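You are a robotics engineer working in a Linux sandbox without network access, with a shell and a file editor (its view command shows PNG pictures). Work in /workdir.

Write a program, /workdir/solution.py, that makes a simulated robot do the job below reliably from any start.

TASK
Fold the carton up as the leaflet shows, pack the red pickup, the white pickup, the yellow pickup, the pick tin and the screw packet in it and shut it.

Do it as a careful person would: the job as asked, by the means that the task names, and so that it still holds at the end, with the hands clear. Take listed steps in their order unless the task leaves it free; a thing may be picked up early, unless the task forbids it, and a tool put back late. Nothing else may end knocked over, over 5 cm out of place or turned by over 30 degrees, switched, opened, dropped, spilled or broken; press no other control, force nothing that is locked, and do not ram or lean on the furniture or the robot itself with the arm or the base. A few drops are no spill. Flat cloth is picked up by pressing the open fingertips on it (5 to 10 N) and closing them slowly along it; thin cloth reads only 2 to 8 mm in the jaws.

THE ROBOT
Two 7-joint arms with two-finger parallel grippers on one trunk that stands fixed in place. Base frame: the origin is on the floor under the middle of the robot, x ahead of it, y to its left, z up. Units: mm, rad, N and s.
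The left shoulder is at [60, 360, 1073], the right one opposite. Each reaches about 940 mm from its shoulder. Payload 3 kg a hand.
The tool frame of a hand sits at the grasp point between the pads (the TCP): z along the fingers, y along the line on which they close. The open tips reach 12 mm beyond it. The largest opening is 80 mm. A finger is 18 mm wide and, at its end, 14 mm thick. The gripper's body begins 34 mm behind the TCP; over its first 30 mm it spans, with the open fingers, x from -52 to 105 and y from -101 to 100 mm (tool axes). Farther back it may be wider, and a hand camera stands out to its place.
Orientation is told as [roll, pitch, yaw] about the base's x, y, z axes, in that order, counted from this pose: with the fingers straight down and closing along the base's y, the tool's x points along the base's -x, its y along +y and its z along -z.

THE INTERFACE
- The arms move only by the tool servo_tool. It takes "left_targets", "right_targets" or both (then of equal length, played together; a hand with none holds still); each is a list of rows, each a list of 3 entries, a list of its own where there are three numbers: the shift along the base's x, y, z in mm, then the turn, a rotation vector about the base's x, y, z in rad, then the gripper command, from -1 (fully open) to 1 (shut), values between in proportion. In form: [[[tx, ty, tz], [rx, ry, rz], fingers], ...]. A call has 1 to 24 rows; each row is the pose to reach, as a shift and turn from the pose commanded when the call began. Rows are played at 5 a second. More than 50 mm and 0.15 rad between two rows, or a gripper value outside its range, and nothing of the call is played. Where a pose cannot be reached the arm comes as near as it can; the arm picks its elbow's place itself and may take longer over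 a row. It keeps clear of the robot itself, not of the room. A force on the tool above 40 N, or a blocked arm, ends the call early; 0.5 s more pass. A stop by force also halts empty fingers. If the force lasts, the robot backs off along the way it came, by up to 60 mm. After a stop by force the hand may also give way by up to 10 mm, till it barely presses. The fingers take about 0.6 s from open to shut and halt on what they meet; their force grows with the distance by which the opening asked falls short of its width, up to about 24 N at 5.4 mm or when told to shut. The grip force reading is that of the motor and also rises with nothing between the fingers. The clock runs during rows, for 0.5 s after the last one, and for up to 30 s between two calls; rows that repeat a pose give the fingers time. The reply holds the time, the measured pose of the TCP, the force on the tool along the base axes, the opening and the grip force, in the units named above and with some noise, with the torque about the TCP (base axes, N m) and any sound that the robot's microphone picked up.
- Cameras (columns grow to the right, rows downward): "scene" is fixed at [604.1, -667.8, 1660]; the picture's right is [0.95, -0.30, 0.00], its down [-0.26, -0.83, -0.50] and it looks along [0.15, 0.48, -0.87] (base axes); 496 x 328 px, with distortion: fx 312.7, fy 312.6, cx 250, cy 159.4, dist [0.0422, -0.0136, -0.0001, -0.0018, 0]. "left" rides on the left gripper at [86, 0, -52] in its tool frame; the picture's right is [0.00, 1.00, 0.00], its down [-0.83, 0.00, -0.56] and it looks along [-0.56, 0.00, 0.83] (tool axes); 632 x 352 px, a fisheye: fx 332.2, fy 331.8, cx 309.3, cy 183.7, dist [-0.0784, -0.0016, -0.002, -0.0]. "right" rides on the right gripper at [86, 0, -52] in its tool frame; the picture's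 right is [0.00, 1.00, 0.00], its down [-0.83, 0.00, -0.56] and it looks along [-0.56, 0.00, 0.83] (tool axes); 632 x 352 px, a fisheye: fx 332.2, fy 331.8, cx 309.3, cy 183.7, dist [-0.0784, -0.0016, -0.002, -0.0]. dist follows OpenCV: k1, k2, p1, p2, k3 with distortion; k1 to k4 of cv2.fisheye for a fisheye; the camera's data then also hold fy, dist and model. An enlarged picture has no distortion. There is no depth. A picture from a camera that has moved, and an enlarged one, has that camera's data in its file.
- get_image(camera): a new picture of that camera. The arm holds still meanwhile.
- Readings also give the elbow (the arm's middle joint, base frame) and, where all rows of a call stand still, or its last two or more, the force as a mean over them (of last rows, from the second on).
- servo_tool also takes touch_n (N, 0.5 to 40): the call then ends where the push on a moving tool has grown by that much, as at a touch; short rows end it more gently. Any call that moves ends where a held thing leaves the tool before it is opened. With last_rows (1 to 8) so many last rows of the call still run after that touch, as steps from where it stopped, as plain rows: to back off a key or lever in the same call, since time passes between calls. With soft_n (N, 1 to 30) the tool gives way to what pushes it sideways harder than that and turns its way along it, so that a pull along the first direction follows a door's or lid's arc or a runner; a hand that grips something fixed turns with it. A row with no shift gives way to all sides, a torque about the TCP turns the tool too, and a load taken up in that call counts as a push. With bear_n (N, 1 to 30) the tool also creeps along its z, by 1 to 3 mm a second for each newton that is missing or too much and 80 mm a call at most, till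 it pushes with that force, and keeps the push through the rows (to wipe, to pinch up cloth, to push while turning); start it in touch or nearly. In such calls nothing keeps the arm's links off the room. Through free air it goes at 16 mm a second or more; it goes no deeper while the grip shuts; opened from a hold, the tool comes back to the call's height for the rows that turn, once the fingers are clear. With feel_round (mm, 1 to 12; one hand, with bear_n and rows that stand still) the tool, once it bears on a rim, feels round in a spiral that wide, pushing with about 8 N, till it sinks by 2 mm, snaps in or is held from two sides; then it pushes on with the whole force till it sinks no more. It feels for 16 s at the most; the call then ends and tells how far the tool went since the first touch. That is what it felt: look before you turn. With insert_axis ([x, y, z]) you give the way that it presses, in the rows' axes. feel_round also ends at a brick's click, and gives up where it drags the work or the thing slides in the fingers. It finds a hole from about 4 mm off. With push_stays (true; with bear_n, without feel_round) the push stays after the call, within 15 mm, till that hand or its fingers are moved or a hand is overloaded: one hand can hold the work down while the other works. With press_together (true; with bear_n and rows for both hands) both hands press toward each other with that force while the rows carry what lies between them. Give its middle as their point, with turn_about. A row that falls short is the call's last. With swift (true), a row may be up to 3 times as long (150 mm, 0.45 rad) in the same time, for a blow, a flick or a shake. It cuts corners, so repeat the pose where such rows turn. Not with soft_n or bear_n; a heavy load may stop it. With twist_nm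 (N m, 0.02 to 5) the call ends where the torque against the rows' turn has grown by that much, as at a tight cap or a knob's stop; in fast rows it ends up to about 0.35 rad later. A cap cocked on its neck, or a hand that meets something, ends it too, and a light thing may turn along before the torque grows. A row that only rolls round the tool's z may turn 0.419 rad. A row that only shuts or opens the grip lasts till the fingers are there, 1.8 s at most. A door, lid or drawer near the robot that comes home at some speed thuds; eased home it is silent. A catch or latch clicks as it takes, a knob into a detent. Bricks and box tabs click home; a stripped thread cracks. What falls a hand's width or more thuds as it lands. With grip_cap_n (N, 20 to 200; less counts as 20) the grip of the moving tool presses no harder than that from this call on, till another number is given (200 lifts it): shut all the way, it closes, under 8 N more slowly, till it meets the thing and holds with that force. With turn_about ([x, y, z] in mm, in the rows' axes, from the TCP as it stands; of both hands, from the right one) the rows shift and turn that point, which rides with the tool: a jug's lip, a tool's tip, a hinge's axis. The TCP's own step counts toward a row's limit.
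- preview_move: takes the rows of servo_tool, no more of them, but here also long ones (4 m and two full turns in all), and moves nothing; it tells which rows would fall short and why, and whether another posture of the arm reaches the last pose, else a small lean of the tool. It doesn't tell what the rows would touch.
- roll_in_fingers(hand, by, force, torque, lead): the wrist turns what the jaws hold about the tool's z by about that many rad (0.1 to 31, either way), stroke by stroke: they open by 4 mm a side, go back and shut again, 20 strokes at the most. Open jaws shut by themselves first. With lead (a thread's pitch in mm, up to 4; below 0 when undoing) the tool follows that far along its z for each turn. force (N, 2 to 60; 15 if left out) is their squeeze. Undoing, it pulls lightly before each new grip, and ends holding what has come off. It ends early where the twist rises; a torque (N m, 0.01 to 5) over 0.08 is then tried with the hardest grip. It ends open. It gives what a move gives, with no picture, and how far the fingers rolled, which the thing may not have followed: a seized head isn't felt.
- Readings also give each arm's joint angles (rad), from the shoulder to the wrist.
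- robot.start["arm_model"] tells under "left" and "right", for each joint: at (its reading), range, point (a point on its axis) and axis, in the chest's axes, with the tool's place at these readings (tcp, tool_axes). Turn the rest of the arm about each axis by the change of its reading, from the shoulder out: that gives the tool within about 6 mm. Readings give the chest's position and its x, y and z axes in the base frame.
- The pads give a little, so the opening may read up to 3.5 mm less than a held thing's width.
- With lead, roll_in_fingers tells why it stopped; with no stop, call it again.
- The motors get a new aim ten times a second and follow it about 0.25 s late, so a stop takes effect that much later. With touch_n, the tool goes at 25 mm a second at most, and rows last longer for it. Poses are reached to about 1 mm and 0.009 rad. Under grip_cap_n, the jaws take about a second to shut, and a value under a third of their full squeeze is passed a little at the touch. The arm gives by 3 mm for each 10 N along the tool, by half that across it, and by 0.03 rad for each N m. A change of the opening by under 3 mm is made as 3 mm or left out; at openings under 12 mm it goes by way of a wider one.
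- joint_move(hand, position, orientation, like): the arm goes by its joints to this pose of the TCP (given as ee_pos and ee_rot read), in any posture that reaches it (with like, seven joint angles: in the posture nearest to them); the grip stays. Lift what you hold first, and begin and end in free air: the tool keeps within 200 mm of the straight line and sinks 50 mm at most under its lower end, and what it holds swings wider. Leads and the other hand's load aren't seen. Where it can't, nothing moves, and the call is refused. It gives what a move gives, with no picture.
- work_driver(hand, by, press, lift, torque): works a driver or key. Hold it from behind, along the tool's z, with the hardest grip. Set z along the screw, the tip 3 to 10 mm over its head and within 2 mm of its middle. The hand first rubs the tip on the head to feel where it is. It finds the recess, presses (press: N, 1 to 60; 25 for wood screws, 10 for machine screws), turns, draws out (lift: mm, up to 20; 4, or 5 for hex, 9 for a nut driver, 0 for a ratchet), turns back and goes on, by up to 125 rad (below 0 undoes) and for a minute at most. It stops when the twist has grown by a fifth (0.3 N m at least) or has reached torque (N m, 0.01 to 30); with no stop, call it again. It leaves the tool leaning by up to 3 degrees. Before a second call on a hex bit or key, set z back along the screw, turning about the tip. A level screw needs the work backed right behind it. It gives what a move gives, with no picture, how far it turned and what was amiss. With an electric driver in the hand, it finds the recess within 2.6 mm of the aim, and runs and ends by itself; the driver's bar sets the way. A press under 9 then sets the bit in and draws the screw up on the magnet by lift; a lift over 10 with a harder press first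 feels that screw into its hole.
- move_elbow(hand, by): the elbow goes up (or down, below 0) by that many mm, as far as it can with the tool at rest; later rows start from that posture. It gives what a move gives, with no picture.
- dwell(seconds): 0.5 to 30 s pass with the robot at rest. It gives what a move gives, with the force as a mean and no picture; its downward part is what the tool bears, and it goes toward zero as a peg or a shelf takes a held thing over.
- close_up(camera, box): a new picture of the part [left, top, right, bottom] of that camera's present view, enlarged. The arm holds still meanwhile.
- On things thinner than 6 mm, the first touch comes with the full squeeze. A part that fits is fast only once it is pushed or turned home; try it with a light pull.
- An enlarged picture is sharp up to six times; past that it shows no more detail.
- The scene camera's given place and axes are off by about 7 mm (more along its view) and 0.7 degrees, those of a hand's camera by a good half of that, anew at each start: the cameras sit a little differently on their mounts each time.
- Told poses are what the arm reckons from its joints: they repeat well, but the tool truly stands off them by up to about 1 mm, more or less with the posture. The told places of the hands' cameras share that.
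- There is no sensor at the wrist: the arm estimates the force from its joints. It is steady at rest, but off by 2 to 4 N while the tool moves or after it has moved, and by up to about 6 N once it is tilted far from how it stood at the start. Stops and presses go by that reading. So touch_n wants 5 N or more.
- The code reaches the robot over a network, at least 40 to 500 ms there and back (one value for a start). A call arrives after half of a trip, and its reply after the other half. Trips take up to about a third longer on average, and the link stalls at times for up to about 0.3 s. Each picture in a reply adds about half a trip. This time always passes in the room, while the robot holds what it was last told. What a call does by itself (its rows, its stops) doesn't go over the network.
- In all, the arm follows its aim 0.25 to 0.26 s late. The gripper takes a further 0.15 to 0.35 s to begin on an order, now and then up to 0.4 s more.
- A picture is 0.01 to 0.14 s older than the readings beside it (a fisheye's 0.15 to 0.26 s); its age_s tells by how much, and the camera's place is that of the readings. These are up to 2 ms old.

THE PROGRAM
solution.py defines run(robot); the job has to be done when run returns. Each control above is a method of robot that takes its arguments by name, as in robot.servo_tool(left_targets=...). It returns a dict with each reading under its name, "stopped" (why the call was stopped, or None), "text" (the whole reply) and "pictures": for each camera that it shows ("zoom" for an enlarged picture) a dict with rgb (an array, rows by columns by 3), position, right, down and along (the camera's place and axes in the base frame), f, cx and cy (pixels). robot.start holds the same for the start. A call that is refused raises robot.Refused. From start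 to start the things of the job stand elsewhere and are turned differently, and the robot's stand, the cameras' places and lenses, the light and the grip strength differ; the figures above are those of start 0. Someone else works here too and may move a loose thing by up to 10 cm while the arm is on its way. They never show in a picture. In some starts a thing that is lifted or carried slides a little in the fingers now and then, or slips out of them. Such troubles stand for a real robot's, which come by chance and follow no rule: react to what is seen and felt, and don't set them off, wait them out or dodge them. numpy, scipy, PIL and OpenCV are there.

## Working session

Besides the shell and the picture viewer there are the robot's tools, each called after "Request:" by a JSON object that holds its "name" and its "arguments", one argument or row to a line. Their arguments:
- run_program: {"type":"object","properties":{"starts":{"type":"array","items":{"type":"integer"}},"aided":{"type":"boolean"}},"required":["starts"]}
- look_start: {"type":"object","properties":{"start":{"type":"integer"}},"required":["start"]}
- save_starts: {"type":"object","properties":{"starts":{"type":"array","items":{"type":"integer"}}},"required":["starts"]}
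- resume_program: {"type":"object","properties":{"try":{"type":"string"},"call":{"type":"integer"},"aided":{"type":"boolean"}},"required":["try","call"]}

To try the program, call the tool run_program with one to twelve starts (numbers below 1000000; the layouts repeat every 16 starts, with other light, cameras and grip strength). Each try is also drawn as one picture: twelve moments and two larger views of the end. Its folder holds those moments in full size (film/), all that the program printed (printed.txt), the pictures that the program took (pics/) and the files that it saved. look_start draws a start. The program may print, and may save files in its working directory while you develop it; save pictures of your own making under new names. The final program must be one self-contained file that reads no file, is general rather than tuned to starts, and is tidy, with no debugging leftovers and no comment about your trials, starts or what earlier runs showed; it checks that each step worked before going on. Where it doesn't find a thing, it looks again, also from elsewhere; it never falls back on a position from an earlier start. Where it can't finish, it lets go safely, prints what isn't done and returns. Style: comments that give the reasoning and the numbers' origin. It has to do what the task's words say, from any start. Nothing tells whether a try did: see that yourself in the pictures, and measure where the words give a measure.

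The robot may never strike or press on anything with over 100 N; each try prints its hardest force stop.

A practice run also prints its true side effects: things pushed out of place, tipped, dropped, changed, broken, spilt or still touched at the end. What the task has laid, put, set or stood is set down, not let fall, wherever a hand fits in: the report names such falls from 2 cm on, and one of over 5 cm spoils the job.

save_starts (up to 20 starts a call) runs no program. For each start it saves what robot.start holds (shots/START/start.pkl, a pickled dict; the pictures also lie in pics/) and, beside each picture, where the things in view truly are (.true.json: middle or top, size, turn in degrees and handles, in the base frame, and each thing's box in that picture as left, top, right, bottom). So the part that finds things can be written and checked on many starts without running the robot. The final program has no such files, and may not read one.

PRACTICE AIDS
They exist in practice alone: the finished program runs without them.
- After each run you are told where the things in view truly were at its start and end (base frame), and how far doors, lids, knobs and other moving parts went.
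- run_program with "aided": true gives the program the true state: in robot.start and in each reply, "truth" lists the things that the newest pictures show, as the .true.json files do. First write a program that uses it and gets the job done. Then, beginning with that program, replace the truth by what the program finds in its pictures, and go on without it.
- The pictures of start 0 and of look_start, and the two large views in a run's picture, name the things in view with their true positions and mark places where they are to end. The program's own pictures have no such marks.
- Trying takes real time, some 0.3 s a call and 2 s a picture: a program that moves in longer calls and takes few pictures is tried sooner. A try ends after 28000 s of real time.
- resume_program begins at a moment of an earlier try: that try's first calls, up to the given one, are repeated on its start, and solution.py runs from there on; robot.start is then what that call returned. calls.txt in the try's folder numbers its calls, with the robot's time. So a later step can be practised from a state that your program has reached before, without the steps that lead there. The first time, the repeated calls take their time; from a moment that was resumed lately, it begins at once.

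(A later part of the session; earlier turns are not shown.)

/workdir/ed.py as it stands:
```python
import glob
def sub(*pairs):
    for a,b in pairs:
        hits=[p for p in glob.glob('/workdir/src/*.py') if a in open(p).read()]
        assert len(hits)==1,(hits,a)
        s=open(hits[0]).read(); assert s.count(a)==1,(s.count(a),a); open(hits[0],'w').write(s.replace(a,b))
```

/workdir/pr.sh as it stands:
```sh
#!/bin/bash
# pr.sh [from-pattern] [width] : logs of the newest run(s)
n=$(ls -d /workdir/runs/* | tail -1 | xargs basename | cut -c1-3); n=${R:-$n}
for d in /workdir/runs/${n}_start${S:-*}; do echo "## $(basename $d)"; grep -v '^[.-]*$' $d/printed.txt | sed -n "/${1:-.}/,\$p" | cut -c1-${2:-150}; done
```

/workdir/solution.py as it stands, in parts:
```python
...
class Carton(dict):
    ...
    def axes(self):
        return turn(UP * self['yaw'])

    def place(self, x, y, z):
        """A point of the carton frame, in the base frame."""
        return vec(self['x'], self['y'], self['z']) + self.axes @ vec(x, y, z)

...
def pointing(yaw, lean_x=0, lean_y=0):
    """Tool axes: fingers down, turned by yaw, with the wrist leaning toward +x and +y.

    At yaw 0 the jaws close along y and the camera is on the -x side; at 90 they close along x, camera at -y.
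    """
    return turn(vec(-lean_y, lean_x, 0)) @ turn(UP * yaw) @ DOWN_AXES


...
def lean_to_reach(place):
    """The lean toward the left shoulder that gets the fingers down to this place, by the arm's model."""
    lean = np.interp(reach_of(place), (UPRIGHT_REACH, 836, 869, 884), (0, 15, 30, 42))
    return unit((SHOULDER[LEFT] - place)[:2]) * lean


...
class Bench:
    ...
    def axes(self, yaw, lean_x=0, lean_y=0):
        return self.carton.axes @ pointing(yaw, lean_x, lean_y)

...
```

Request:
{"name": "run_program", "arguments": {
  "starts": [35,36,17,15],
  "aided": true
}}

```text
start 35: the program ran to its end; ended at 380 s after 191 calls; force stops 0; side effects: px box inner is still touched; picture: runs/097_start35/film.png
truly, at the start (base frame, mm): carton middle [742.0, -175.0, 741.0], turned 173.0 degrees; red pickup middle [619.0, 231.0, 758.0], turned 77.0 degrees; carton inside top [742.0, -176.0, 743.0], turned 173.0 degrees; white pickup middle [677.0, 221.0, 758.0], turned 68.0 degrees; yellow pickup middle [734.0, 211.0, 758.0], turned 75.0 degrees; pick tin middle [791.0, 145.0, 757.0], turned 83.0 degrees; screw packet middle [815.0, 222.0, 757.0], turned 67.0 degrees; carton right side middle [632.0, -160.0, 741.0], turned to 0.0 degrees (shut 90.0, open 0.0); carton right back ear middle [618.0, -270.0, 741.0], turned to 0.0 degrees (shut 90.0, open 0.0); grey t-shirt middle [715.0, 456.0, 781.0], its own corners (two of the hem, then the upper outer ends) [[579.0, 500.0, 742.0], [715.0, 474.0, 741.0], [629.0, 379.0, 743.0], [645.0, 535.0, 741.0]], the middle of its top edge [854.0, 447.0, 749.0], 13% lying open; carton right front ear middle [646.0, -49.0, 741.0], turned to -0.0 degrees (shut 90.0, open 0.0);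 carton right lid wing middle [614.0, -380.0, 741.0], turned to 0.0 degrees (shut 90.0, open 0.0); carton back wall middle [728.0, -285.0, 741.0], turned to -0.0 degrees (shut 90.0, open 0.0); carton lid middle [715.0, -390.0, 741.0], turned to 0.0 degrees (shut 90.0, open 0.0); carton front wall middle [756.0, -64.0, 741.0], turned to -0.0 degrees (shut 90.0, open 0.0); carton wall top middle [760.0, -36.0, 741.0], turned to -0.0 degrees (shut 90.0, open 0.0)
truly, at the end (base frame, mm): carton middle [595.0, -167.0, 742.0], turned 178.0 degrees; carton inside top [595.0, -169.0, 743.0], turned 178.0 degrees; white pickup middle [677.0, 221.0, 758.0], turned 68.0 degrees; yellow pickup middle [734.0, 211.0, 758.0], turned 75.0 degrees; pick tin middle [791.0, 145.0, 757.0], turned 83.0 degrees; screw packet middle [815.0, 222.0, 757.0], turned 67.0 degrees; carton inner wall middle [600.0, -1.0, 741.0], turned to 0.8 degrees (shut 90.0, open 0.0); carton wall top middle [599.0, -28.0, 741.0], turned to -0.6 degrees (shut 90.0, open 0.0); carton left side middle [684.0, -170.0, 766.0], turned to 82.2 degrees (shut 90.0, open 0.0); carton front wall middle [598.0, -56.0, 742.0], turned to -0.1 degrees (shut 90.0, open 0.0); carton left front ear middle [659.0, -81.0, 770.0], turned to 81.0 degrees (shut 90.0, open 0.0); carton right front ear middle [536.0, -76.0, 770.0], turned to 79.4 degrees (shut 90.0, open 0.0); carton left back ear middle [654.0, -255.0, 770.0], turned to 84.8 degrees (shut 90.0, open 0.0); carton back wall middle [591.0, -278.0, 742.0], turned to -0.1 degrees (shut 90.0, open 0.0); carton right side middle [505.0, -164.0, 766.0], turned to 81.4 degrees (shut 90.0, open 0.0); carton right back ear middle [528.0, -253.0, 770.0], turned to 79.2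 degrees (shut 90.0, open 0.0)
truly, parts that move: carton right side turns from 90 (shut) to 0 (open) degrees: 0 at the start, 0 to 141.3 on the way, 81.4 at the end; carton right back ear turns from 90 (shut) to 0 (open) degrees: 0 at the start, -9.2 to 139.9 on the way, 79.2 at the end; carton right front ear turns from 90 (shut) to 0 (open) degrees: -0 at the start, -9.1 to 139.2 on the way, 79.4 at the end; carton right lid wing turns from 90 (shut) to 0 (open) degrees: 0 at the start, 0 to 0 on the way, -0 at the end; carton back wall turns from 90 (shut) to 0 (open) degrees: -0 at the start, -1.3 to 1.7 on the way, -0.1 at the end; carton lid turns from 90 (shut) to 0 (open) degrees: 0 at the start, -0.3 to 2.1 on the way, -0 at the end; carton front wall turns from 90 (shut) to 0 (open) degrees: -0 at the start, -7.4 to 0.5 on the way, -0.1 at the end; carton wall top turns from 90 (shut) to 0 (open) degrees: -0 at the start, -0.7 to 3 on the way, -0.6 at the end
 1 -0
   fold_10 e[-1 1 1] F[1 -2 0] w0 Sn87 Sf73 FEn79 FEf81 BEn66 BEf-4 d 0 1 -0
   fold_12 e[0 0 0] F[1 -2 0] w0 Sn85 Sf73 FEn79 FEf81 BEn82 BEf-4 d 0 1 -0
   fold_14 e[-0 1 0] F[1 -1 1] w0 Sn91 Sf73 FEn79 FEf81 BEn99 BEf-4 d 0 1 -0
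   fold_16 e[-0 0 1] F[1 -2 2] w0 Sn90 Sf73 FEn79 FEf81 BEn116 BEf-4 d 0 1 -0
   fold_18 e[-0 0 1] F[1 -1 2] w0 Sn83 Sf73 FEn79 FEf81 BEn137 BEf-4 d 0 1 -0
   fold_20 e[-0 1 0] F[2 -1 -0] w0 Sn75 Sf73 FEn79 FEf81 BEn140 BEf-4 d 0 1 -0
   fold_22 e[-0 1 0] F[0 0 -0] w0 Sn72 Sf73 FEn79 FEf81 BEn122 BEf-4 d 0 1 -0
   fold_24 e[-0 1 0] F[2 -0 0] w0 Sn72 Sf73 FEn79 FEf81 BEn97 BEf-4 d 0 1 -0
   fold_26 e[-1 1 0] F[2 0 0] w0 Sn71 Sf73 FEn79 FEf81 BEn79 BEf-4 d 0 1 -0
   fold_28 e[1 1 -0] F[0 1 -2] w0 Sn71 Sf73 FEn79 FEf81 BEn79 BEf-4 d 0 1 -0
  see163 r q0.97 595 -169 -1.8 err 0.1 -1.5 0.2 BEn77/79 Sn73/71 Sf76/73
  see166 r q0.98 595 -168 -1.9 err 0.5 -1.3 0.1 BEf-3/-4 Sn73/71 Sf76/73
   fold_2 e[1 0 1] F[2 1 1] w0 Sn71 Sf88 FEn79 FEf81 BEn79 BEf5 d -0 1 -0
   fold_4 e[1 1 1] F[1 -0 1] w0 Sn71 Sf92 FEn79 FEf81 BEn79 BEf14 d -0 1 -0
   fold_6 e[0 0 0] F[1 -2 -1] w0 Sn71 Sf92 FEn79 FEf81 BEn79 BEf30 d -0 1 -0
   fold_8 e[1 0 0] F[0 -2 1] w0 Sn71 Sf92 FEn79 FEf81 BEn79 BEf46 d -0 1 -0
   fold_10 e[0 1 -0] F[1 -2 1] w0 Sn71 Sf88 FEn79 FEf81 BEn79 BEf65 d -0 1 -0
   fold_12 e[0 -0 0] F[-0 -4 0] w0 Sn71 Sf85 FEn79 FEf81 BEn79 BEf80 d -0 1 -0
   fold_14 e[1 0 1] F[2 -1 0] w0 Sn71 Sf92 FEn79 FEf81 BEn79 BEf96 d -0 1 -0
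   fold_16 e[-0 0 -0] F[-0 -2 1] w0 Sn71 Sf90 FEn79 FEf81 BEn79 BEf116 d -0 1 -0
   fold_18 e[0 0 1] F[1 -1 1] w0 Sn71 Sf83 FEn79 FEf81 BEn79 BEf136 d -0 1 -0
   fold_20 e[1 0 2] F[-1 -2 5] w0 Sn71 Sf83 FEn79 FEf81 BEn79 BEf148 d -0 1 -0
   fold_22 e[0 0 0] F[1 0 2] w0 Sn71 Sf77 FEn79 FEf81 BEn79 BEf125 d -0 1 -0
   fold_24 e[1 0 0] F[-1 -2 2] w0 Sn71 Sf76 FEn79 FEf81 BEn79 BEf97 d -0 1 -0
   fold_26 e[1 1 0] F[1 0 0] w0 Sn71 Sf76 FEn79 FEf81 BEn79 BEf85 d -0 1 -0
   fold_28 e[0 1 -0] F[0 -0 -1] w0 Sn71 Sf76 FEn79 FEf81 BEn79 BEf85 d -0 1 -0
  see184 r q0.99 595 -169 -2.0 err 0.0 -1.8 -0.0 BEf84/85 Sn74/71 Sf77/76
== stand_sides call 184 t361
  see187 r q0.99 595 -169 -2.0 err -0.2 -2.1 0.0 Sn74/71 Sf77/76
== end call 191 t380
------------------------------------------------------------------------------------------------------------------------------------------------------------------------------------------------------------------------------------------------------------------------------------------------------------

start 36: the program ran to its end; ended at 388 s after 203 calls; force stops 0; side effects: px box inner is still touched; picture: runs/097_start36/film.png
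truly, at the start (base frame, mm): carton middle [731.0, -166.0, 741.0], turned -164.0 degrees; red pickup middle [822.0, 235.0, 758.0], turned -70.0 degrees; carton inside top [732.0, -167.0, 743.0], turned -164.0 degrees; white pickup middle [768.0, 212.0, 758.0], turned -79.0 degrees; yellow pickup middle [714.0, 188.0, 758.0], turned -72.0 degrees; pick tin middle [630.0, 213.0, 757.0], turned -64.0 degrees; screw packet middle [652.0, 136.0, 757.0], turned -80.0 degrees; grey t-shirt middle [715.0, 456.0, 781.0], its own corners (two of the hem, then the upper outer ends) [[579.0, 500.0, 742.0], [715.0, 474.0, 741.0], [629.0, 379.0, 743.0], [645.0, 535.0, 741.0]], the middle of its top edge [854.0, 447.0, 749.0], 13% lying open; packing board middle [723.0, 197.0, 744.0], turned -74.0 degrees; carton right side middle [625.0, -197.0, 741.0], turned to 0.0 degrees (shut 90.0, open 0.0); carton right front ear middle [593.0, -89.0, 741.0], turned to -0.0 degrees (shut 90.0, open 0.0); carton right back ear middle [656.0, -303.0, 741.0], turned to 0.0 degrees (shut 90.0, open 0.0); carton front wall middle [700.0, -59.0, 741.0], turned to -0.0 degrees (shut 90.0, open 0.0); carton wall top middle [692.0, -32.0, 741.0], turned to -0.0 degrees (shut 90.0, open 0.0); carton inner wall middle [684.0, -6.0, 741.0], turned to 0.0 degrees (shut 90.0, open 0.0); carton back wall middle [763.0, -272.0, 741.0], turned to -0.0 degrees (shut 90.0, open 0.0)
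truly, at the end (base frame, mm): carton middle [593.0, -222.0, 742.0], turned -180.0 degrees; red pickup middle [822.0, 235.0, 758.0], turned -70.0 degrees; carton inside top [593.0, -223.0, 743.0], turned -180.0 degrees; white pickup middle [768.0, 212.0, 758.0], turned -79.0 degrees; yellow pickup middle [714.0, 188.0, 758.0], turned -72.0 degrees; screw packet middle [652.0, 136.0, 757.0], turned -80.0 degrees; carton inner wall middle [592.0, -55.0, 741.0], turned to 0.7 degrees (shut 90.0, open 0.0); carton wall top middle [592.0, -82.0, 741.0], turned to -0.5 degrees (shut 90.0, open 0.0); carton left side middle [683.0, -221.0, 766.0], turned to 82.1 degrees (shut 90.0, open 0.0); carton front wall middle [592.0, -110.0, 742.0], turned to -0.2 degrees (shut 90.0, open 0.0); carton right front ear middle [530.0, -134.0, 771.0], turned to 81.3 degrees (shut 90.0, open 0.0); carton left front ear middle [653.0, -133.0, 770.0], turned to 80.7 degrees (shut 90.0, open 0.0); carton left back ear middle [656.0, -308.0, 770.0], turned to 82.4 degrees (shut 90.0, open 0.0); carton back wall middle [594.0, -333.0, 742.0], turned to -0.0 degrees (shut 90.0, open 0.0); carton right side middle [502.0, -222.0, 766.0], turned to 79.8 degrees (shut 90.0, open 0.0); carton right back ear middle [530.0, -307.0, 770.0], turned to 86.1 degrees (shut 90.0, open 0.0)
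truly, parts that move: carton right side turns from 90 (shut) to 0 (open) degrees: 0 at the start, 0 to 139.6 on the way, 79.8 at the end; carton right front ear turns from 90 (shut) to 0 (open) degrees: -0 at the start, -6.3 to 140.3 on the way, 81.3 at the end; carton right back ear turns from 90 (shut) to 0 (open) degrees: 0 at the start, -6.4 to 151.1 on the way, 86.1 at the end; carton front wall turns from 90 (shut) to 0 (open) degrees: -0 at the start, -5.7 to 0.2 on the way, -0.2 at the end; carton wall top turns from 90 (shut) to 0 (open) degrees: -0 at the start, -0.6 to 2.2 on the way, -0.5 at the end; carton inner wall turns from 90 (shut) to 0 (open) degrees: 0 at the start, 0 to 1.9 on the way, 0.7 at the end; carton back wall turns from 90 (shut) to 0 (open) degrees: -0 at the start, -0.7 to 1.8 on the way, -0 at the end; carton left back ear turns from 90 (shut) to 0 (open) degrees: 0 at the start, -16.6 to 144.6 on the way, 82.4 at the end
-1 0 1] F[-2 1 0] w0 Sn87 Sf82 FEn81 FEf81 BEn67 BEf-4 d -0 1 -1
   fold_12 e[-1 0 1] F[0 1 -2] w0 Sn84 Sf82 FEn81 FEf81 BEn82 BEf-4 d -0 1 -1
   fold_14 e[-1 -0 1] F[-0 0 0] w0 Sn87 Sf82 FEn81 FEf81 BEn96 BEf-4 d -0 1 -1
   fold_16 e[-1 -0 1] F[1 0 -0] w0 Sn86 Sf82 FEn81 FEf81 BEn114 BEf-4 d -0 1 -1
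   fold_18 e[-0 1 2] F[2 -0 2] w0 Sn85 Sf82 FEn81 FEf81 BEn136 BEf-4 d -0 1 -1
   fold_20 e[1 1 4] F[3 -0 8] w0 Sn91 Sf82 FEn81 FEf81 BEn151 BEf-4 d -0 1 -1
   fold_22 e[-1 0 0] F[1 -0 1] w0 Sn81 Sf82 FEn81 FEf81 BEn127 BEf-4 d -0 1 -1
   fold_24 e[-1 1 1] F[-1 2 -1] w0 Sn77 Sf82 FEn81 FEf81 BEn97 BEf-4 d -0 1 -1
   fold_26 e[-0 -0 0] F[0 -0 -0] w0 Sn77 Sf82 FEn81 FEf81 BEn86 BEf-4 d -0 1 -1
   fold_28 e[-1 0 1] F[-0 2 1] w0 Sn77 Sf82 FEn81 FEf81 BEn86 BEf-4 d -0 1 -1
  see175 r q0.96 593 -223 0.8 err -0.2 -1.7 0.8 BEn85/86 Sn79/77 Sf84/82
  see178 r q0.92 593 -223 0.7 err 0.0 -2.2 0.7 BEf-3/-4 Sn79/77 Sf84/82
   fold_2 e[-1 0 1] F[2 0 2] w0 Sn77 Sf88 FEn81 FEf81 BEn86 BEf7 d -0 2 -1
   fold_4 e[-0 0 1] F[1 1 -1] w0 Sn77 Sf88 FEn81 FEf81 BEn86 BEf14 d -0 2 -1
   fold_6 e[-1 -0 1] F[0 0 -1] w0 Sn77 Sf88 FEn81 FEf81 BEn86 BEf30 d -0 2 -1
   fold_8 e[-1 0 0] F[1 1 2] w0 Sn77 Sf88 FEn81 FEf81 BEn86 BEf47 d -0 2 -1
   fold_10 e[-1 0 1] F[3 0 0] w0 Sn77 Sf88 FEn81 FEf81 BEn86 BEf63 d -0 2 -1
   fold_12 e[-1 -0 0] F[2 -0 -2] w0 Sn77 Sf85 FEn81 FEf81 BEn86 BEf79 d -0 2 -1
   fold_14 e[-0 0 0] F[1 1 -0] w0 Sn77 Sf89 FEn81 FEf81 BEn86 BEf94 d -0 2 -1
   fold_16 e[-0 0 1] F[3 -0 0] w0 Sn77 Sf88 FEn81 FEf81 BEn86 BEf113 d -0 2 -1
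   fold_18 e[-1 1 0] F[0 0 2] w0 Sn77 Sf84 FEn81 FEf81 BEn86 BEf135 d -0 2 -1
   fold_20 e[-0 0 2] F[-1 2 3] w0 Sn77 Sf82 FEn81 FEf81 BEn86 BEf145 d -0 2 -1
   fold_22 e[-1 0 0] F[0 1 -1] w0 Sn77 Sf77 FEn81 FEf81 BEn86 BEf123 d -0 2 -1
   fold_24 e[-1 -0 1] F[-2 0 -1] w0 Sn77 Sf76 FEn81 FEf81 BEn86 BEf94 d -0 2 -1
   fold_26 e[-0 1 1] F[1 -0 1] w0 Sn77 Sf76 FEn81 FEf81 BEn86 BEf82 d -0 2 -1
   fold_28 e[-1 0 1] F[0 2 -1] w0 Sn77 Sf76 FEn81 FEf81 BEn86 BEf82 d -0 2 -1
  see196 r q0.95 593 -223 0.6 err -0.4 -1.5 0.6 BEf81/82 Sn80/77 Sf78/76
== stand_sides call 196 t370
  see199 r q0.93 593 -223 0.6 err -0.5 -1.7 0.6 Sn80/77 Sf78/76
== end call 203 t388
------------------------------------------------------------------------------------------------------------------------------------------------------------------------------------------------------------------------------------------------------------------------------------------------------------

start 17: the program ran to its end; ended at 359 s after 193 calls; force stops 0; side effects: px box inner is still touched; picture: runs/097_start17/film.png
truly, at the start (base frame, mm): carton middle [738.0, -274.0, 741.0], turned 164.0 degrees; red pickup middle [874.0, 105.0, 758.0], turned -84.0 degrees; carton inside top [738.0, -276.0, 743.0], turned 164.0 degrees; white pickup middle [816.0, 95.0, 758.0], turned -93.0 degrees; yellow pickup middle [759.0, 86.0, 758.0], turned -86.0 degrees; pick tin middle [683.0, 130.0, 757.0], turned -78.0 degrees; screw packet middle [686.0, 50.0, 757.0], turned -94.0 degrees; grey t-shirt middle [765.0, 306.0, 781.0], its own corners (two of the hem, then the upper outer ends) [[629.0, 350.0, 742.0], [765.0, 324.0, 741.0], [679.0, 229.0, 743.0], [695.0, 384.0, 741.0]],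 the middle of its top edge [904.0, 297.0, 749.0], 13% lying open; packing board middle [769.0, 92.0, 744.0], turned -88.0 degrees; carton right side middle [631.0, -244.0, 741.0], turned to 0.0 degrees (shut 90.0, open 0.0); carton right back ear middle [601.0, -350.0, 741.0], turned to 0.0 degrees (shut 90.0, open 0.0); carton right front ear middle [663.0, -136.0, 741.0], turned to -0.0 degrees (shut 90.0, open 0.0); carton right lid wing middle [580.0, -458.0, 741.0], turned to 0.0 degrees (shut 90.0, open 0.0); carton back wall middle [708.0, -381.0, 741.0], turned to -0.0 degrees (shut 90.0, open 0.0); carton lid middle [678.0, -483.0, 741.0], turned to 0.0 degrees (shut 90.0, open 0.0); carton front wall middle [769.0, -167.0, 741.0], turned to -0.0 degrees (shut 90.0, open 0.0)
truly, at the end (base frame, mm): carton middle [635.0, -213.0, 742.0], turned 179.0 degrees; red pickup middle [874.0, 105.0, 758.0], turned -84.0 degrees; carton inside top [635.0, -215.0, 743.0], turned 179.0 degrees; white pickup middle [816.0, 95.0, 758.0], turned -93.0 degrees; yellow pickup middle [759.0, 86.0, 758.0], turned -86.0 degrees; pick tin middle [683.0, 130.0, 757.0], turned -78.0 degrees; screw packet middle [686.0, 50.0, 757.0], turned -94.0 degrees; carton inner wall middle [638.0, -46.0, 741.0], turned to 0.7 degrees (shut 90.0, open 0.0); carton wall top middle [638.0, -74.0, 741.0], turned to -0.6 degrees (shut 90.0, open 0.0); carton left side middle [725.0, -215.0, 766.0], turned to 82.0 degrees (shut 90.0, open 0.0); carton front wall middle [637.0, -102.0, 742.0], turned to -0.0 degrees (shut 90.0, open 0.0); carton right front ear middle [575.0, -124.0, 771.0], turned to 81.1 degrees (shut 90.0, open 0.0); carton left front ear middle [698.0, -129.0, 770.0],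 turned to 85.7 degrees (shut 90.0, open 0.0); carton left back ear middle [696.0, -300.0, 770.0], turned to 84.8 degrees (shut 90.0, open 0.0); carton back wall middle [633.0, -324.0, 742.0], turned to -0.1 degrees (shut 90.0, open 0.0); carton right side middle [544.0, -211.0, 766.0], turned to 80.1 degrees (shut 90.0, open 0.0)
truly, parts that move: carton right side turns from 90 (shut) to 0 (open) degrees: 0 at the start, 0 to 140.2 on the way, 80.1 at the end; carton right back ear turns from 90 (shut) to 0 (open) degrees: 0 at the start, -7 to 153.6 on the way, 87.5 at the end; carton right front ear turns from 90 (shut) to 0 (open) degrees: -0 at the start, -6.9 to 143 on the way, 81.1 at the end; carton right lid wing turns from 90 (shut) to 0 (open) degrees: 0 at the start, 0 to 0 on the way, -0 at the end; carton back wall turns from 90 (shut) to 0 (open) degrees: -0 at the start, -0.7 to 3.4 on the way, -0.1 at the end; carton lid turns from 90 (shut) to 0 (open) degrees: 0 at the start, -0.1 to 2.6 on the way, -0 at the end; carton front wall turns from 90 (shut) to 0 (open) degrees: -0 at the start, -13.2 to 0.4 on the way, -0 at the end; carton wall top turns from 90 (shut) to 0 (open) degrees: -0 at the start, -0.6 to 3.6 on the way, -0.6 at the end
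 -0 1] F[-1 -2 -0] w0 Sn87 Sf71 FEn81 FEf86 BEn69 BEf-4 d 0 1 0
   fold_12 e[0 -1 0] F[-0 0 -0] w0 Sn84 Sf71 FEn81 FEf86 BEn83 BEf-4 d 0 1 0
   fold_14 e[-0 -0 1] F[-1 -3 0] w0 Sn91 Sf71 FEn81 FEf86 BEn101 BEf-4 d 0 1 0
   fold_16 e[0 -0 0] F[-1 -2 2] w0 Sn89 Sf71 FEn81 FEf86 BEn118 BEf-4 d 0 1 0
   fold_18 e[0 0 2] F[0 -2 4] w0 Sn86 Sf71 FEn81 FEf86 BEn139 BEf-4 d 0 1 0
   fold_20 e[2 0 4] F[1 -2 9] w0 Sn92 Sf71 FEn81 FEf86 BEn154 BEf-4 d 0 1 0
   fold_22 e[-0 0 0] F[-0 -0 1] w0 Sn82 Sf71 FEn81 FEf86 BEn130 BEf-4 d 0 1 0
   fold_24 e[-0 -0 1] F[1 0 0] w0 Sn77 Sf71 FEn81 FEf86 BEn98 BEf-4 d 0 1 0
   fold_26 e[0 0 0] F[-1 -1 -1] w0 Sn77 Sf71 FEn81 FEf86 BEn88 BEf-4 d 0 1 0
   fold_28 e[-0 0 -0] F[-1 -1 -1] w0 Sn77 Sf71 FEn81 FEf86 BEn88 BEf-4 d 0 1 0
  see165 r q0.89 635 -214 -1.0 err -0.5 -0.6 -0.0 BEn85/88 Sn77/77 Sf73/71
  see168 r q0.91 634 -213 -1.0 err -1.1 0.2 0.0 BEf-3/-4 Sn78/77 Sf72/71
   fold_2 e[0 -0 1] F[1 -2 2] w0 Sn77 Sf90 FEn81 FEf86 BEn88 BEf6 d 1 -0 -0
   fold_4 e[0 -0 1] F[0 -1 1] w0 Sn77 Sf90 FEn81 FEf86 BEn88 BEf17 d 1 -0 -0
   fold_6 e[1 0 1] F[2 -2 1] w0 Sn77 Sf90 FEn81 FEf86 BEn88 BEf33 d 1 -0 -0
   fold_8 e[1 0 0] F[0 -3 0] w0 Sn77 Sf90 FEn81 FEf86 BEn88 BEf50 d 1 -0 -0
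   fold_10 e[1 0 0] F[0 -2 -0] w0 Sn77 Sf88 FEn81 FEf86 BEn88 BEf68 d 1 -0 -0
   fold_12 e[0 -0 -1] F[-1 -3 0] w0 Sn77 Sf85 FEn81 FEf86 BEn88 BEf84 d 1 -0 -0
   fold_14 e[-0 0 0] F[-0 -3 0] w0 Sn77 Sf92 FEn81 FEf86 BEn88 BEf102 d 1 -0 -0
   fold_16 e[1 1 -0] F[-1 -3 -0] w0 Sn77 Sf90 FEn81 FEf86 BEn88 BEf119 d 1 -0 -0
   fold_18 e[0 1 0] F[-0 -2 0] w0 Sn77 Sf83 FEn81 FEf86 BEn88 BEf138 d 1 -0 -0
   fold_20 e[1 1 2] F[-2 -2 4] w0 Sn77 Sf84 FEn81 FEf86 BEn88 BEf149 d 1 -0 -0
   fold_22 e[0 1 -0] F[0 0 0] w0 Sn77 Sf77 FEn81 FEf86 BEn88 BEf127 d 1 -0 -0
   fold_24 e[0 -0 0] F[-0 -1 0] w0 Sn77 Sf75 FEn81 FEf86 BEn88 BEf100 d 1 -0 -0
   fold_26 e[0 1 -0] F[0 -1 -0] w0 Sn77 Sf75 FEn81 FEf86 BEn88 BEf85 d 1 -0 -0
   fold_28 e[-1 0 -1] F[-1 -0 -1] w0 Sn77 Sf75 FEn81 FEf86 BEn88 BEf85 d 1 -0 -0
  see186 r q0.92 635 -214 -1.1 err -0.4 -0.7 -0.1 BEf83/85 Sn77/77 Sf76/75
== stand_sides call 186 t341
  see189 r q0.92 635 -214 -1.1 err -0.3 -0.8 -0.1 Sn78/77 Sf76/75
== end call 193 t358
------------------------------------------------------------------------------------------------------------------------------------------------------------------------------------------------------------------------------------------------------------------------------------------------------------

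start 15: the program ran to its end; ended at 361 s after 193 calls; force stops 0; side effects: px box inner is still touched; picture: runs/097_start15/film.png
truly, at the start (base frame, mm): carton middle [699.0, -320.0, 741.0], turned 163.0 degrees; red pickup middle [829.0, 22.0, 758.0], turned -86.0 degrees; carton inside top [699.0, -321.0, 743.0], turned 163.0 degrees; white pickup middle [771.0, 15.0, 758.0], turned -95.0 degrees; yellow pickup middle [713.0, 7.0, 758.0], turned -88.0 degrees; pick tin middle [640.0, 54.0, 757.0], turned -80.0 degrees; screw packet middle [639.0, -26.0, 757.0], turned -96.0 degrees; grey t-shirt middle [715.0, 306.0, 781.0], its own corners (two of the hem, then the upper outer ends) [[579.0, 350.0, 742.0], [715.0, 324.0, 741.0], [629.0, 229.0, 743.0], [645.0, 384.0, 741.0]], the middle of its top edge [854.0, 297.0, 749.0], 13% lying open; packing board middle [724.0, 13.0, 744.0], turned -90.0 degrees; carton right back ear middle [560.0, -393.0, 741.0], turned to 0.0 degrees (shut 90.0, open 0.0); carton right side middle [593.0, -287.0, 741.0], turned to 0.0 degrees (shut 90.0, open 0.0); carton right lid wing middle [538.0, -501.0, 741.0], turned to 0.0 degrees (shut 90.0, open 0.0); carton right front ear middle [626.0, -179.0, 741.0], turned to -0.0 degrees (shut 90.0, open 0.0); carton back wall middle [666.0, -426.0, 741.0], turned to -0.0 degrees (shut 90.0, open 0.0); carton inner wall middle [748.0, -160.0, 741.0], turned to 0.0 degrees (shut 90.0, open 0.0); carton lid middle [635.0, -527.0, 741.0], turned to -0.0 degrees (shut 90.0, open 0.0)
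truly, at the end (base frame, mm): carton middle [592.0, -282.0, 742.0], turned 177.0 degrees; red pickup middle [829.0, 22.0, 758.0], turned -86.0 degrees; carton inside top [592.0, -284.0, 743.0], turned 177.0 degrees; white pickup middle [771.0, 15.0, 758.0], turned -95.0 degrees; yellow pickup middle [713.0, 7.0, 758.0], turned -88.0 degrees; screw packet middle [639.0, -26.0, 757.0], turned -96.0 degrees; carton inner wall middle [600.0, -116.0, 741.0], turned to 0.6 degrees (shut 90.0, open 0.0); carton wall top middle [599.0, -143.0, 741.0], turned to -0.5 degrees (shut 90.0, open 0.0); carton left side middle [682.0, -287.0, 766.0], turned to 81.9 degrees (shut 90.0, open 0.0); carton front wall middle [597.0, -171.0, 742.0], turned to -0.0 degrees (shut 90.0, open 0.0); carton left front ear middle [658.0, -197.0, 770.0], turned to 79.8 degrees (shut 90.0, open 0.0); carton right front ear middle [534.0, -190.0, 770.0], turned to 78.6 degrees (shut 90.0, open 0.0); carton left back ear middle [650.0, -371.0, 770.0], turned to 84.1 degrees (shut 90.0, open 0.0); carton back wall middle [586.0, -393.0, 742.0], turned to -0.1 degrees (shut 90.0, open 0.0); carton right side middle [501.0, -278.0, 766.0], turned to 80.7 degrees (shut 90.0, open 0.0); packing board middle [724.0, 13.0, 744.0], turned -90.0 degrees
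truly, parts that move: carton right back ear turns from 90 (shut) to 0 (open) degrees: 0 at the start, -8.3 to 152.6 on the way, 86.8 at the end; carton right side turns from 90 (shut) to 0 (open) degrees: 0 at the start, 0 to 140.8 on the way, 80.7 at the end; carton right lid wing turns from 90 (shut) to 0 (open) degrees: 0 at the start, 0 to 0 on the way, -0 at the end; carton right front ear turns from 90 (shut) to 0 (open) degrees: -0 at the start, -8.1 to 139 on the way, 78.6 at the end; carton back wall turns from 90 (shut) to 0 (open) degrees: -0 at the start, -0.5 to 2 on the way, -0.1 at the end; carton inner wall turns from 90 (shut) to 0 (open) degrees: 0 at the start, 0 to 1.3 on the way, 0.6 at the end; carton lid turns from 90 (shut) to 0 (open) degrees: -0 at the start, -0.2 to 2.8 on the way, -0 at the end; carton front wall turns from 90 (shut) to 0 (open) degrees: -0 at the start, -3.4 to 0.4 on the way, -0 at the end
0] F[-2 -3 -2] w0 Sn87 Sf73 FEn79 FEf80 BEn69 BEf-4 d -0 1 0
   fold_12 e[0 1 -0] F[-0 -1 0] w0 Sn84 Sf73 FEn79 FEf80 BEn84 BEf-4 d -0 1 0
   fold_14 e[-0 0 -1] F[-3 -1 0] w0 Sn91 Sf73 FEn79 FEf80 BEn101 BEf-4 d -0 1 0
   fold_16 e[1 0 0] F[-0 -2 0] w0 Sn89 Sf73 FEn79 FEf80 BEn118 BEf-4 d -0 1 0
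   fold_18 e[1 0 1] F[2 -2 4] w0 Sn87 Sf73 FEn79 FEf80 BEn140 BEf-4 d -0 1 0
   fold_20 e[2 0 4] F[3 -1 10] w0 Sn92 Sf73 FEn79 FEf80 BEn153 BEf-4 d -0 1 0
   fold_22 e[-0 0 -1] F[-2 1 -1] w0 Sn82 Sf73 FEn79 FEf80 BEn130 BEf-4 d -0 1 0
   fold_24 e[0 0 -1] F[-2 0 0] w0 Sn78 Sf73 FEn79 FEf80 BEn99 BEf-4 d -0 1 0
   fold_26 e[0 0 -0] F[-0 1 0] w0 Sn77 Sf73 FEn79 FEf80 BEn87 BEf-4 d -0 1 0
   fold_28 e[-0 0 -1] F[-0 2 -2] w0 Sn77 Sf73 FEn79 FEf80 BEn87 BEf-4 d -0 1 0
  see165 r q0.95 592 -283 -3.2 err 0.5 -0.7 -0.2 BEn84/87 Sn78/77 Sf75/73
  see168 r q0.97 592 -282 -3.2 err 0.2 0.2 -0.2 BEf-3/-4 Sn78/77 Sf74/73
   fold_2 e[-0 0 -0] F[-0 3 0] w0 Sn77 Sf89 FEn79 FEf80 BEn87 BEf7 d -0 -0 0
   fold_4 e[1 0 0] F[2 -1 0] w0 Sn77 Sf89 FEn79 FEf80 BEn87 BEf16 d -0 -0 0
   fold_6 e[1 0 1] F[2 -1 1] w0 Sn77 Sf89 FEn79 FEf80 BEn87 BEf32 d -0 -0 0
   fold_8 e[0 0 0] F[-0 -1 -2] w0 Sn77 Sf91 FEn79 FEf80 BEn87 BEf49 d -0 -0 0
   fold_10 e[1 -0 0] F[-1 -3 -2] w0 Sn77 Sf87 FEn79 FEf80 BEn87 BEf67 d -0 -0 0
   fold_12 e[0 0 -0] F[-1 -2 -2] w0 Sn77 Sf85 FEn79 FEf80 BEn87 BEf83 d -0 -0 0
   fold_14 e[0 -0 0] F[1 -2 -2] w0 Sn77 Sf90 FEn79 FEf80 BEn87 BEf99 d -0 -0 0
   fold_16 e[-0 0 0] F[0 -3 -0] w0 Sn77 Sf89 FEn79 FEf80 BEn87 BEf117 d -0 -0 0
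   fold_18 e[0 0 1] F[1 -1 2] w0 Sn77 Sf82 FEn79 FEf80 BEn87 BEf136 d -0 -0 0
   fold_20 e[1 0 2] F[-1 -2 3] w0 Sn77 Sf82 FEn79 FEf80 BEn87 BEf148 d -0 -0 0
   fold_22 e[0 0 0] F[0 1 -1] w0 Sn77 Sf77 FEn79 FEf80 BEn87 BEf126 d -0 -0 0
   fold_24 e[0 0 1] F[-1 1 -1] w0 Sn77 Sf75 FEn79 FEf80 BEn87 BEf99 d -0 -0 0
   fold_26 e[-0 0 -0] F[-0 2 0] w0 Sn77 Sf75 FEn79 FEf80 BEn87 BEf84 d -0 -0 0
   fold_28 e[0 0 -0] F[-0 1 -0] w0 Sn77 Sf75 FEn79 FEf80 BEn87 BEf84 d -0 -0 0
  see186 r q0.99 592 -283 -3.2 err -0.1 -1.3 -0.2 BEf83/84 Sn79/77 Sf76/75
== stand_sides call 186 t344
  see189 r q0.98 592 -283 -3.2 err 0.1 -1.4 -0.2 Sn79/77 Sf76/75
== end call 193 t361
------------------------------------------------------------------------------------------------------------------------------------------------------------------------------------------------------------------------------------------------------------------------------------------------------------
```

```bash
cd /workdir; for s in 35 36 17 15; do R=097 S=$s ./pr.sh "fold_ears" 110 | grep -v wound | head -18; done
```

```text
## 097_start35
== fold_ears call 91 t207
  see94 l q0.94 597 -167 -2.7 err 0.9 -0.8 -0.7 FEf-3/-3 Sn82/81 Sf83/82
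   fold_2 e[-0 0 0] F[0 1 -0] w0 Sn81 Sf83 FEn-1 FEf1 BEn-2 BEf-4 d -1 -0 1
   fold_4 e[-0 -0 -0] F[1 0 2] w0 Sn81 Sf91 FEn-1 FEf10 BEn-2 BEf-4 d -1 -0 1
   fold_6 e[0 0 -0] F[3 4 2] w0 Sn81 Sf97 FEn-1 FEf21 BEn-2 BEf-4 d -1 -0 1
   fold_8 e[1 2 1] F[2 5 1] w0 Sn81 Sf99 FEn-1 FEf35 BEn-2 BEf-4 d -1 -0 1
   fold_10 e[2 3 1] F[2 9 2] w0 Sn81 Sf98 FEn-1 FEf52 BEn-2 BEf-4 d -1 -0 1
   fold_12 e[-0 -0 -0] F[0 1 0] w0 Sn81 Sf91 FEn-1 FEf82 BEn-2 BEf-4 d -2 -0 1
   fold_14 e[1 0 -0] F[1 1 -1] w0 Sn81 Sf92 FEn-1 FEf98 BEn-2 BEf-4 d -2 -0 1
   fold_16 e[0 0 1] F[1 3 1] w0 Sn81 Sf92 FEn-1 FEf121 BEn-2 BEf-4 d -2 -0 1
   fold_18 e[2 2 10] F[-5 10 18] w0 Sn81 Sf93 FEn-1 FEf144 BEn-2 BEf-4 d -2 -0 1
   fold_20 e[0 0 -0] F[-0 1 0] w0 Sn81 Sf76 FEn-1 FEf144 BEn-2 BEf-4 d -2 -0 1
   fold_22 e[-0 0 -0] F[-0 0 0] w0 Sn81 Sf74 FEn-1 FEf130 BEn-2 BEf-4 d -2 -0 1
   fold_24 e[0 0 -0] F[1 -1 -2] w0 Sn81 Sf73 FEn-1 FEf103 BEn-2 BEf-4 d -2 -0 1
   fold_26 e[-0 0 -0] F[1 -0 0] w0 Sn81 Sf73 FEn-1 FEf83 BEn-2 BEf-4 d -2 -0 1
   fold_28 e[-0 1 -0] F[2 0 1] w0 Sn81 Sf73 FEn-1 FEf81 BEn-2 BEf-4 d -2 -0 1
  see112 l q0.94 596 -168 -2.3 err 1.3 -1.1 -0.3 FEf82/81 Sn81/81 Sf76/73
## 097_start36
== fold_ears call 96 t209
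  see99 l q0.95 600 -182 -2.6 err 1.2 -1.9 0.4 FEf-4/-4 Sn81/79 Sf84/82
   fold_2 e[-1 -0 0] F[-0 0 -3] w0 Sn79 Sf82 FEn-1 FEf1 BEn-1 BEf-4 d -1 1 -0
   fold_4 e[-0 -0 -1] F[1 1 -2] w0 Sn79 Sf82 FEn-1 FEf10 BEn-1 BEf-4 d -1 1 -0
   fold_6 e[-0 -0 0] F[-0 2 -2] w0 Sn79 Sf82 FEn-1 FEf23 BEn-1 BEf-4 d -1 1 -0
   fold_8 e[2 1 1] F[4 5 0] w0 Sn79 Sf82 FEn-1 FEf36 BEn-1 BEf-4 d -1 1 -0
   fold_10 e[2 2 1] F[2 7 0] w0 Sn79 Sf96 FEn-1 FEf56 BEn-1 BEf-4 d -1 1 -0
   fold_12 e[-1 -0 0] F[-0 1 -2] w0 Sn79 Sf92 FEn-1 FEf83 BEn-1 BEf-4 d -2 1 -0
   fold_14 e[-0 -0 -1] F[-1 2 -1] w0 Sn79 Sf91 FEn-1 FEf101 BEn-1 BEf-4 d -2 1 -0
   fold_16 e[-1 -1 0] F[-1 -0 1] w0 Sn79 Sf92 FEn-1 FEf122 BEn-1 BEf-4 d -2 1 -0
   fold_18 e[2 1 9] F[-6 7 15] w0 Sn79 Sf93 FEn-1 FEf144 BEn-1 BEf-4 d -2 1 -0
   fold_20 e[-1 0 -0] F[-2 2 1] w0 Sn79 Sf76 FEn-1 FEf143 BEn-1 BEf-4 d -2 1 -0
   fold_22 e[-0 0 0] F[-3 0 -2] w0 Sn79 Sf73 FEn-1 FEf128 BEn-1 BEf-4 d -2 1 -0
   fold_24 e[-1 -0 -0] F[-1 -2 -1] w0 Sn79 Sf73 FEn-1 FEf104 BEn-1 BEf-4 d -2 1 -0
   fold_26 e[0 -0 -0] F[0 -1 -1] w0 Sn79 Sf73 FEn-1 FEf84 BEn-1 BEf-4 d -2 1 -0
   fold_28 e[-0 -0 0] F[0 -0 -1] w0 Sn79 Sf73 FEn-1 FEf81 BEn-1 BEf-4 d -2 1 -0
  see117 l q0.92 599 -183 -2.4 err 1.4 -2.0 0.6 FEf81/81 Sn81/79 Sf76/73
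## 097_start17
== fold_ears call 94 t204
  see97 l q0.91 641 -210 -3.0 err -0.6 -0.7 -0.0 FEf-4/-4 Sn82/80 Sf83/82
   fold_2 e[-0 -0 0] F[2 1 1] w0 Sn80 Sf82 FEn-1 FEf2 BEn-1 BEf-4 d 1 1 0
   fold_4 e[-0 -1 -0] F[4 1 2] w0 Sn80 Sf82 FEn-1 FEf11 BEn-1 BEf-4 d -0 1 0
   fold_6 e[0 0 0] F[4 3 2] w0 Sn80 Sf82 FEn-1 FEf23 BEn-1 BEf-4 d -0 1 0
   fold_8 e[1 2 1] F[5 7 2] w0 Sn80 Sf82 FEn-1 FEf26 BEn-1 BEf-4 d -0 1 0
   fold_10 e[3 4 1] F[5 10 3] w0 Sn80 Sf82 FEn-1 FEf41 BEn-1 BEf-4 d -1 -0 0
   fold_12 e[3 5 1] F[6 12 4] w0 Sn80 Sf98 FEn-1 FEf58 BEn-1 BEf-4 d -1 -1 1
   fold_14 e[7 9 3] F[12 19 6] w0 Sn80 Sf97 FEn-1 FEf66 BEn-1 BEf-4 d -5 -3 2
   fold_16 e[4 7 1] F[9 16 5] w0 Sn80 Sf92 FEn-1 FEf96 BEn-1 BEf-4 d -8 -4 2
   fold_18 e[-1 -1 0] F[1 4 1] w0 Sn80 Sf80 FEn-1 FEf141 BEn-1 BEf-4 d -8 -4 2
   fold_20 e[-1 -0 -0] F[1 3 1] w0 Sn80 Sf79 FEn-1 FEf150 BEn-1 BEf-4 d -7 -4 2
   fold_22 e[0 -0 1] F[1 0 -1] w0 Sn80 Sf72 FEn-1 FEf128 BEn-1 BEf-4 d -7 -4 2
   fold_24 e[-1 -1 0] F[2 0 -1] w0 Sn80 Sf71 FEn-1 FEf96 BEn-1 BEf-4 d -7 -3 2
   fold_26 e[-1 -1 -0] F[1 3 1] w0 Sn80 Sf71 FEn-1 FEf86 BEn-1 BEf-4 d -7 -3 2
   fold_28 e[-1 -1 -0] F[1 3 2] w0 Sn80 Sf71 FEn-1 FEf86 BEn-1 BEf-4 d -7 -3 2
  see115 l q0.95 635 -215 -0.9 err 1.1 -1.8 0.1 FEf86/86 Sn78/80 Sf74/71
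## 097_start15
== fold_ears call 94 t207
  see97 l q0.90 593 -282 -3.7 err 0.3 -0.0 -0.7 FEf-3/-4 Sn82/80 Sf83/82
   fold_2 e[0 0 1] F[2 -0 1] w0 Sn80 Sf82 FEn-1 FEf2 BEn-1 BEf-4 d -0 0 1
   fold_4 e[-0 1 1] F[4 1 0] w0 Sn80 Sf82 FEn-1 FEf11 BEn-1 BEf-4 d -0 0 1
   fold_6 e[0 -0 1] F[2 2 2] w0 Sn80 Sf82 FEn-1 FEf26 BEn-1 BEf-4 d -0 0 1
   fold_8 e[0 1 1] F[4 3 1] w0 Sn80 Sf82 FEn-1 FEf38 BEn-1 BEf-4 d -0 0 1
   fold_10 e[-0 0 -0] F[2 3 2] w0 Sn80 Sf92 FEn-1 FEf59 BEn-1 BEf-4 d -0 0 1
   fold_12 e[0 0 -0] F[3 2 2] w0 Sn80 Sf88 FEn-1 FEf79 BEn-1 BEf-4 d -1 0 1
   fold_14 e[0 -0 -0] F[2 3 1] w0 Sn80 Sf91 FEn-1 FEf98 BEn-1 BEf-4 d -1 0 1
   fold_16 e[-0 -0 0] F[3 2 1] w0 Sn80 Sf89 FEn-1 FEf118 BEn-1 BEf-4 d -1 0 1
   fold_18 e[0 0 0] F[1 3 1] w0 Sn80 Sf85 FEn-1 FEf134 BEn-1 BEf-4 d -1 0 1
   fold_20 e[-0 0 0] F[2 2 1] w0 Sn80 Sf81 FEn-1 FEf141 BEn-1 BEf-4 d -1 0 1
   fold_22 e[-0 -0 0] F[2 1 -0] w0 Sn80 Sf75 FEn-1 FEf124 BEn-1 BEf-4 d -1 0 1
   fold_24 e[0 0 0] F[2 0 0] w0 Sn80 Sf73 FEn-1 FEf96 BEn-1 BEf-4 d -1 0 1
   fold_26 e[-0 -0 1] F[2 1 2] w0 Sn80 Sf73 FEn-1 FEf80 BEn-1 BEf-4 d -1 0 1
   fold_28 e[-0 0 -0] F[3 0 -1] w0 Sn80 Sf73 FEn-1 FEf80 BEn-1 BEf-4 d -1 0 1
  see115 l q0.93 593 -283 -3.5 err 1.4 -0.7 -0.5 FEf80/80 Sn81/80 Sf76/73
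```

```bash
cd /workdir; python - <<'F'
from ed import sub
sub(("""            else:       # leaning over the ear to reach it, a finger's sloping back would tip the side in; its flank won't
                lean = lean_to_reach(self.carton.place(128, 130, 0))
                self.fold_ear(hand, pointing(self.carton['yaw'] + 180, *lean), ear, 29)""",
"""            else:       # to reach, it leans along the ear as far as its camera allows, and only then over the ear
                x, y = lean_to_reach(self.carton.place(122, 130, 0))
                lean_y = min(10 + y, 20)
                self.fold_ear(hand, self.axes(-90, min(0, x + 0.7 * (lean_y - y)), lean_y), ear)"""),
("self.fold_ear(hand, self.axes(90), ear, 25)","self.fold_ear(hand, self.axes(90), ear)"),
("self.fold_ear(hand, self.axes(-90, 0, 10), ear, 25)","self.fold_ear(hand, self.axes(-90, 0, 10), ear)"),
("def fold_ear(self, hand, axes, ear, height):","def fold_ear(self, hand, axes, ear):"),
("(height - 8, height + 4, height + 4, height - 12)","(17, 29, 29, 13)"),
("""            # Past square the finger slides up and toward the crease, or the ear's corner jams on the base.
""","""            # At first it pushes low, so that the side doesn't tip in; later it slides up and toward the crease.
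            # Both keep the ear's corner from jamming on the card under it.
"""))
F
./dr Try "fold_sides fold_ears" "596 -166 0 40" "595 -288 0 -60" "645 -261 0 -30 580" "641 -210 -3 0 580" | grep -v "fold_sides"
./mk Try "survey lay_blank calibrate_left fold_sides fold_ears stand_sides end" "trace('fold_ear',2,'Sn Sf FEn FEf BEn BEf')"; sed -i 's/print(.-.\*300)/print("-"*1500)/' solution.py mk; tail -2 mk
```

```text
dry 63 calls 183 s [65, -166, 0]
  sweep/fold_ear/travel limit left q4 [ 721. -165.  773.] [-90.  -5.  19.] [ 0.6  1.4  0.1  0.7  0.2  0.8 -1.1]
dry 63 calls 184 s [64, -288, 0]
  sweep/fold_ear/travel limit left q4 [ 771. -137.  775.] [-90. -18.  20.] [ 0.6  1.4  0.1  0.7  0.1  0.6 -1.1]
dry 63 calls 184 s [65, -261, 0]
  sweep/fold_ear/travel limit left q4 [773. -94. 818.] [-93.  -6.  19.] [ 0.5  1.3  0.1  0.7  0.2  0.9 -1.2]
  fold_ears/sweep/fold_ear limit left q4 [766. -93. 773.] [-93.  -6.  19.] [ 0.5  1.3  0.1  0.7  0.2  0.8 -1.2]
dry 63 calls 184 s [61, -210, -3]
    pickle.dump(0,open('done.pkl','wb')); print("-"*1500)
F
```

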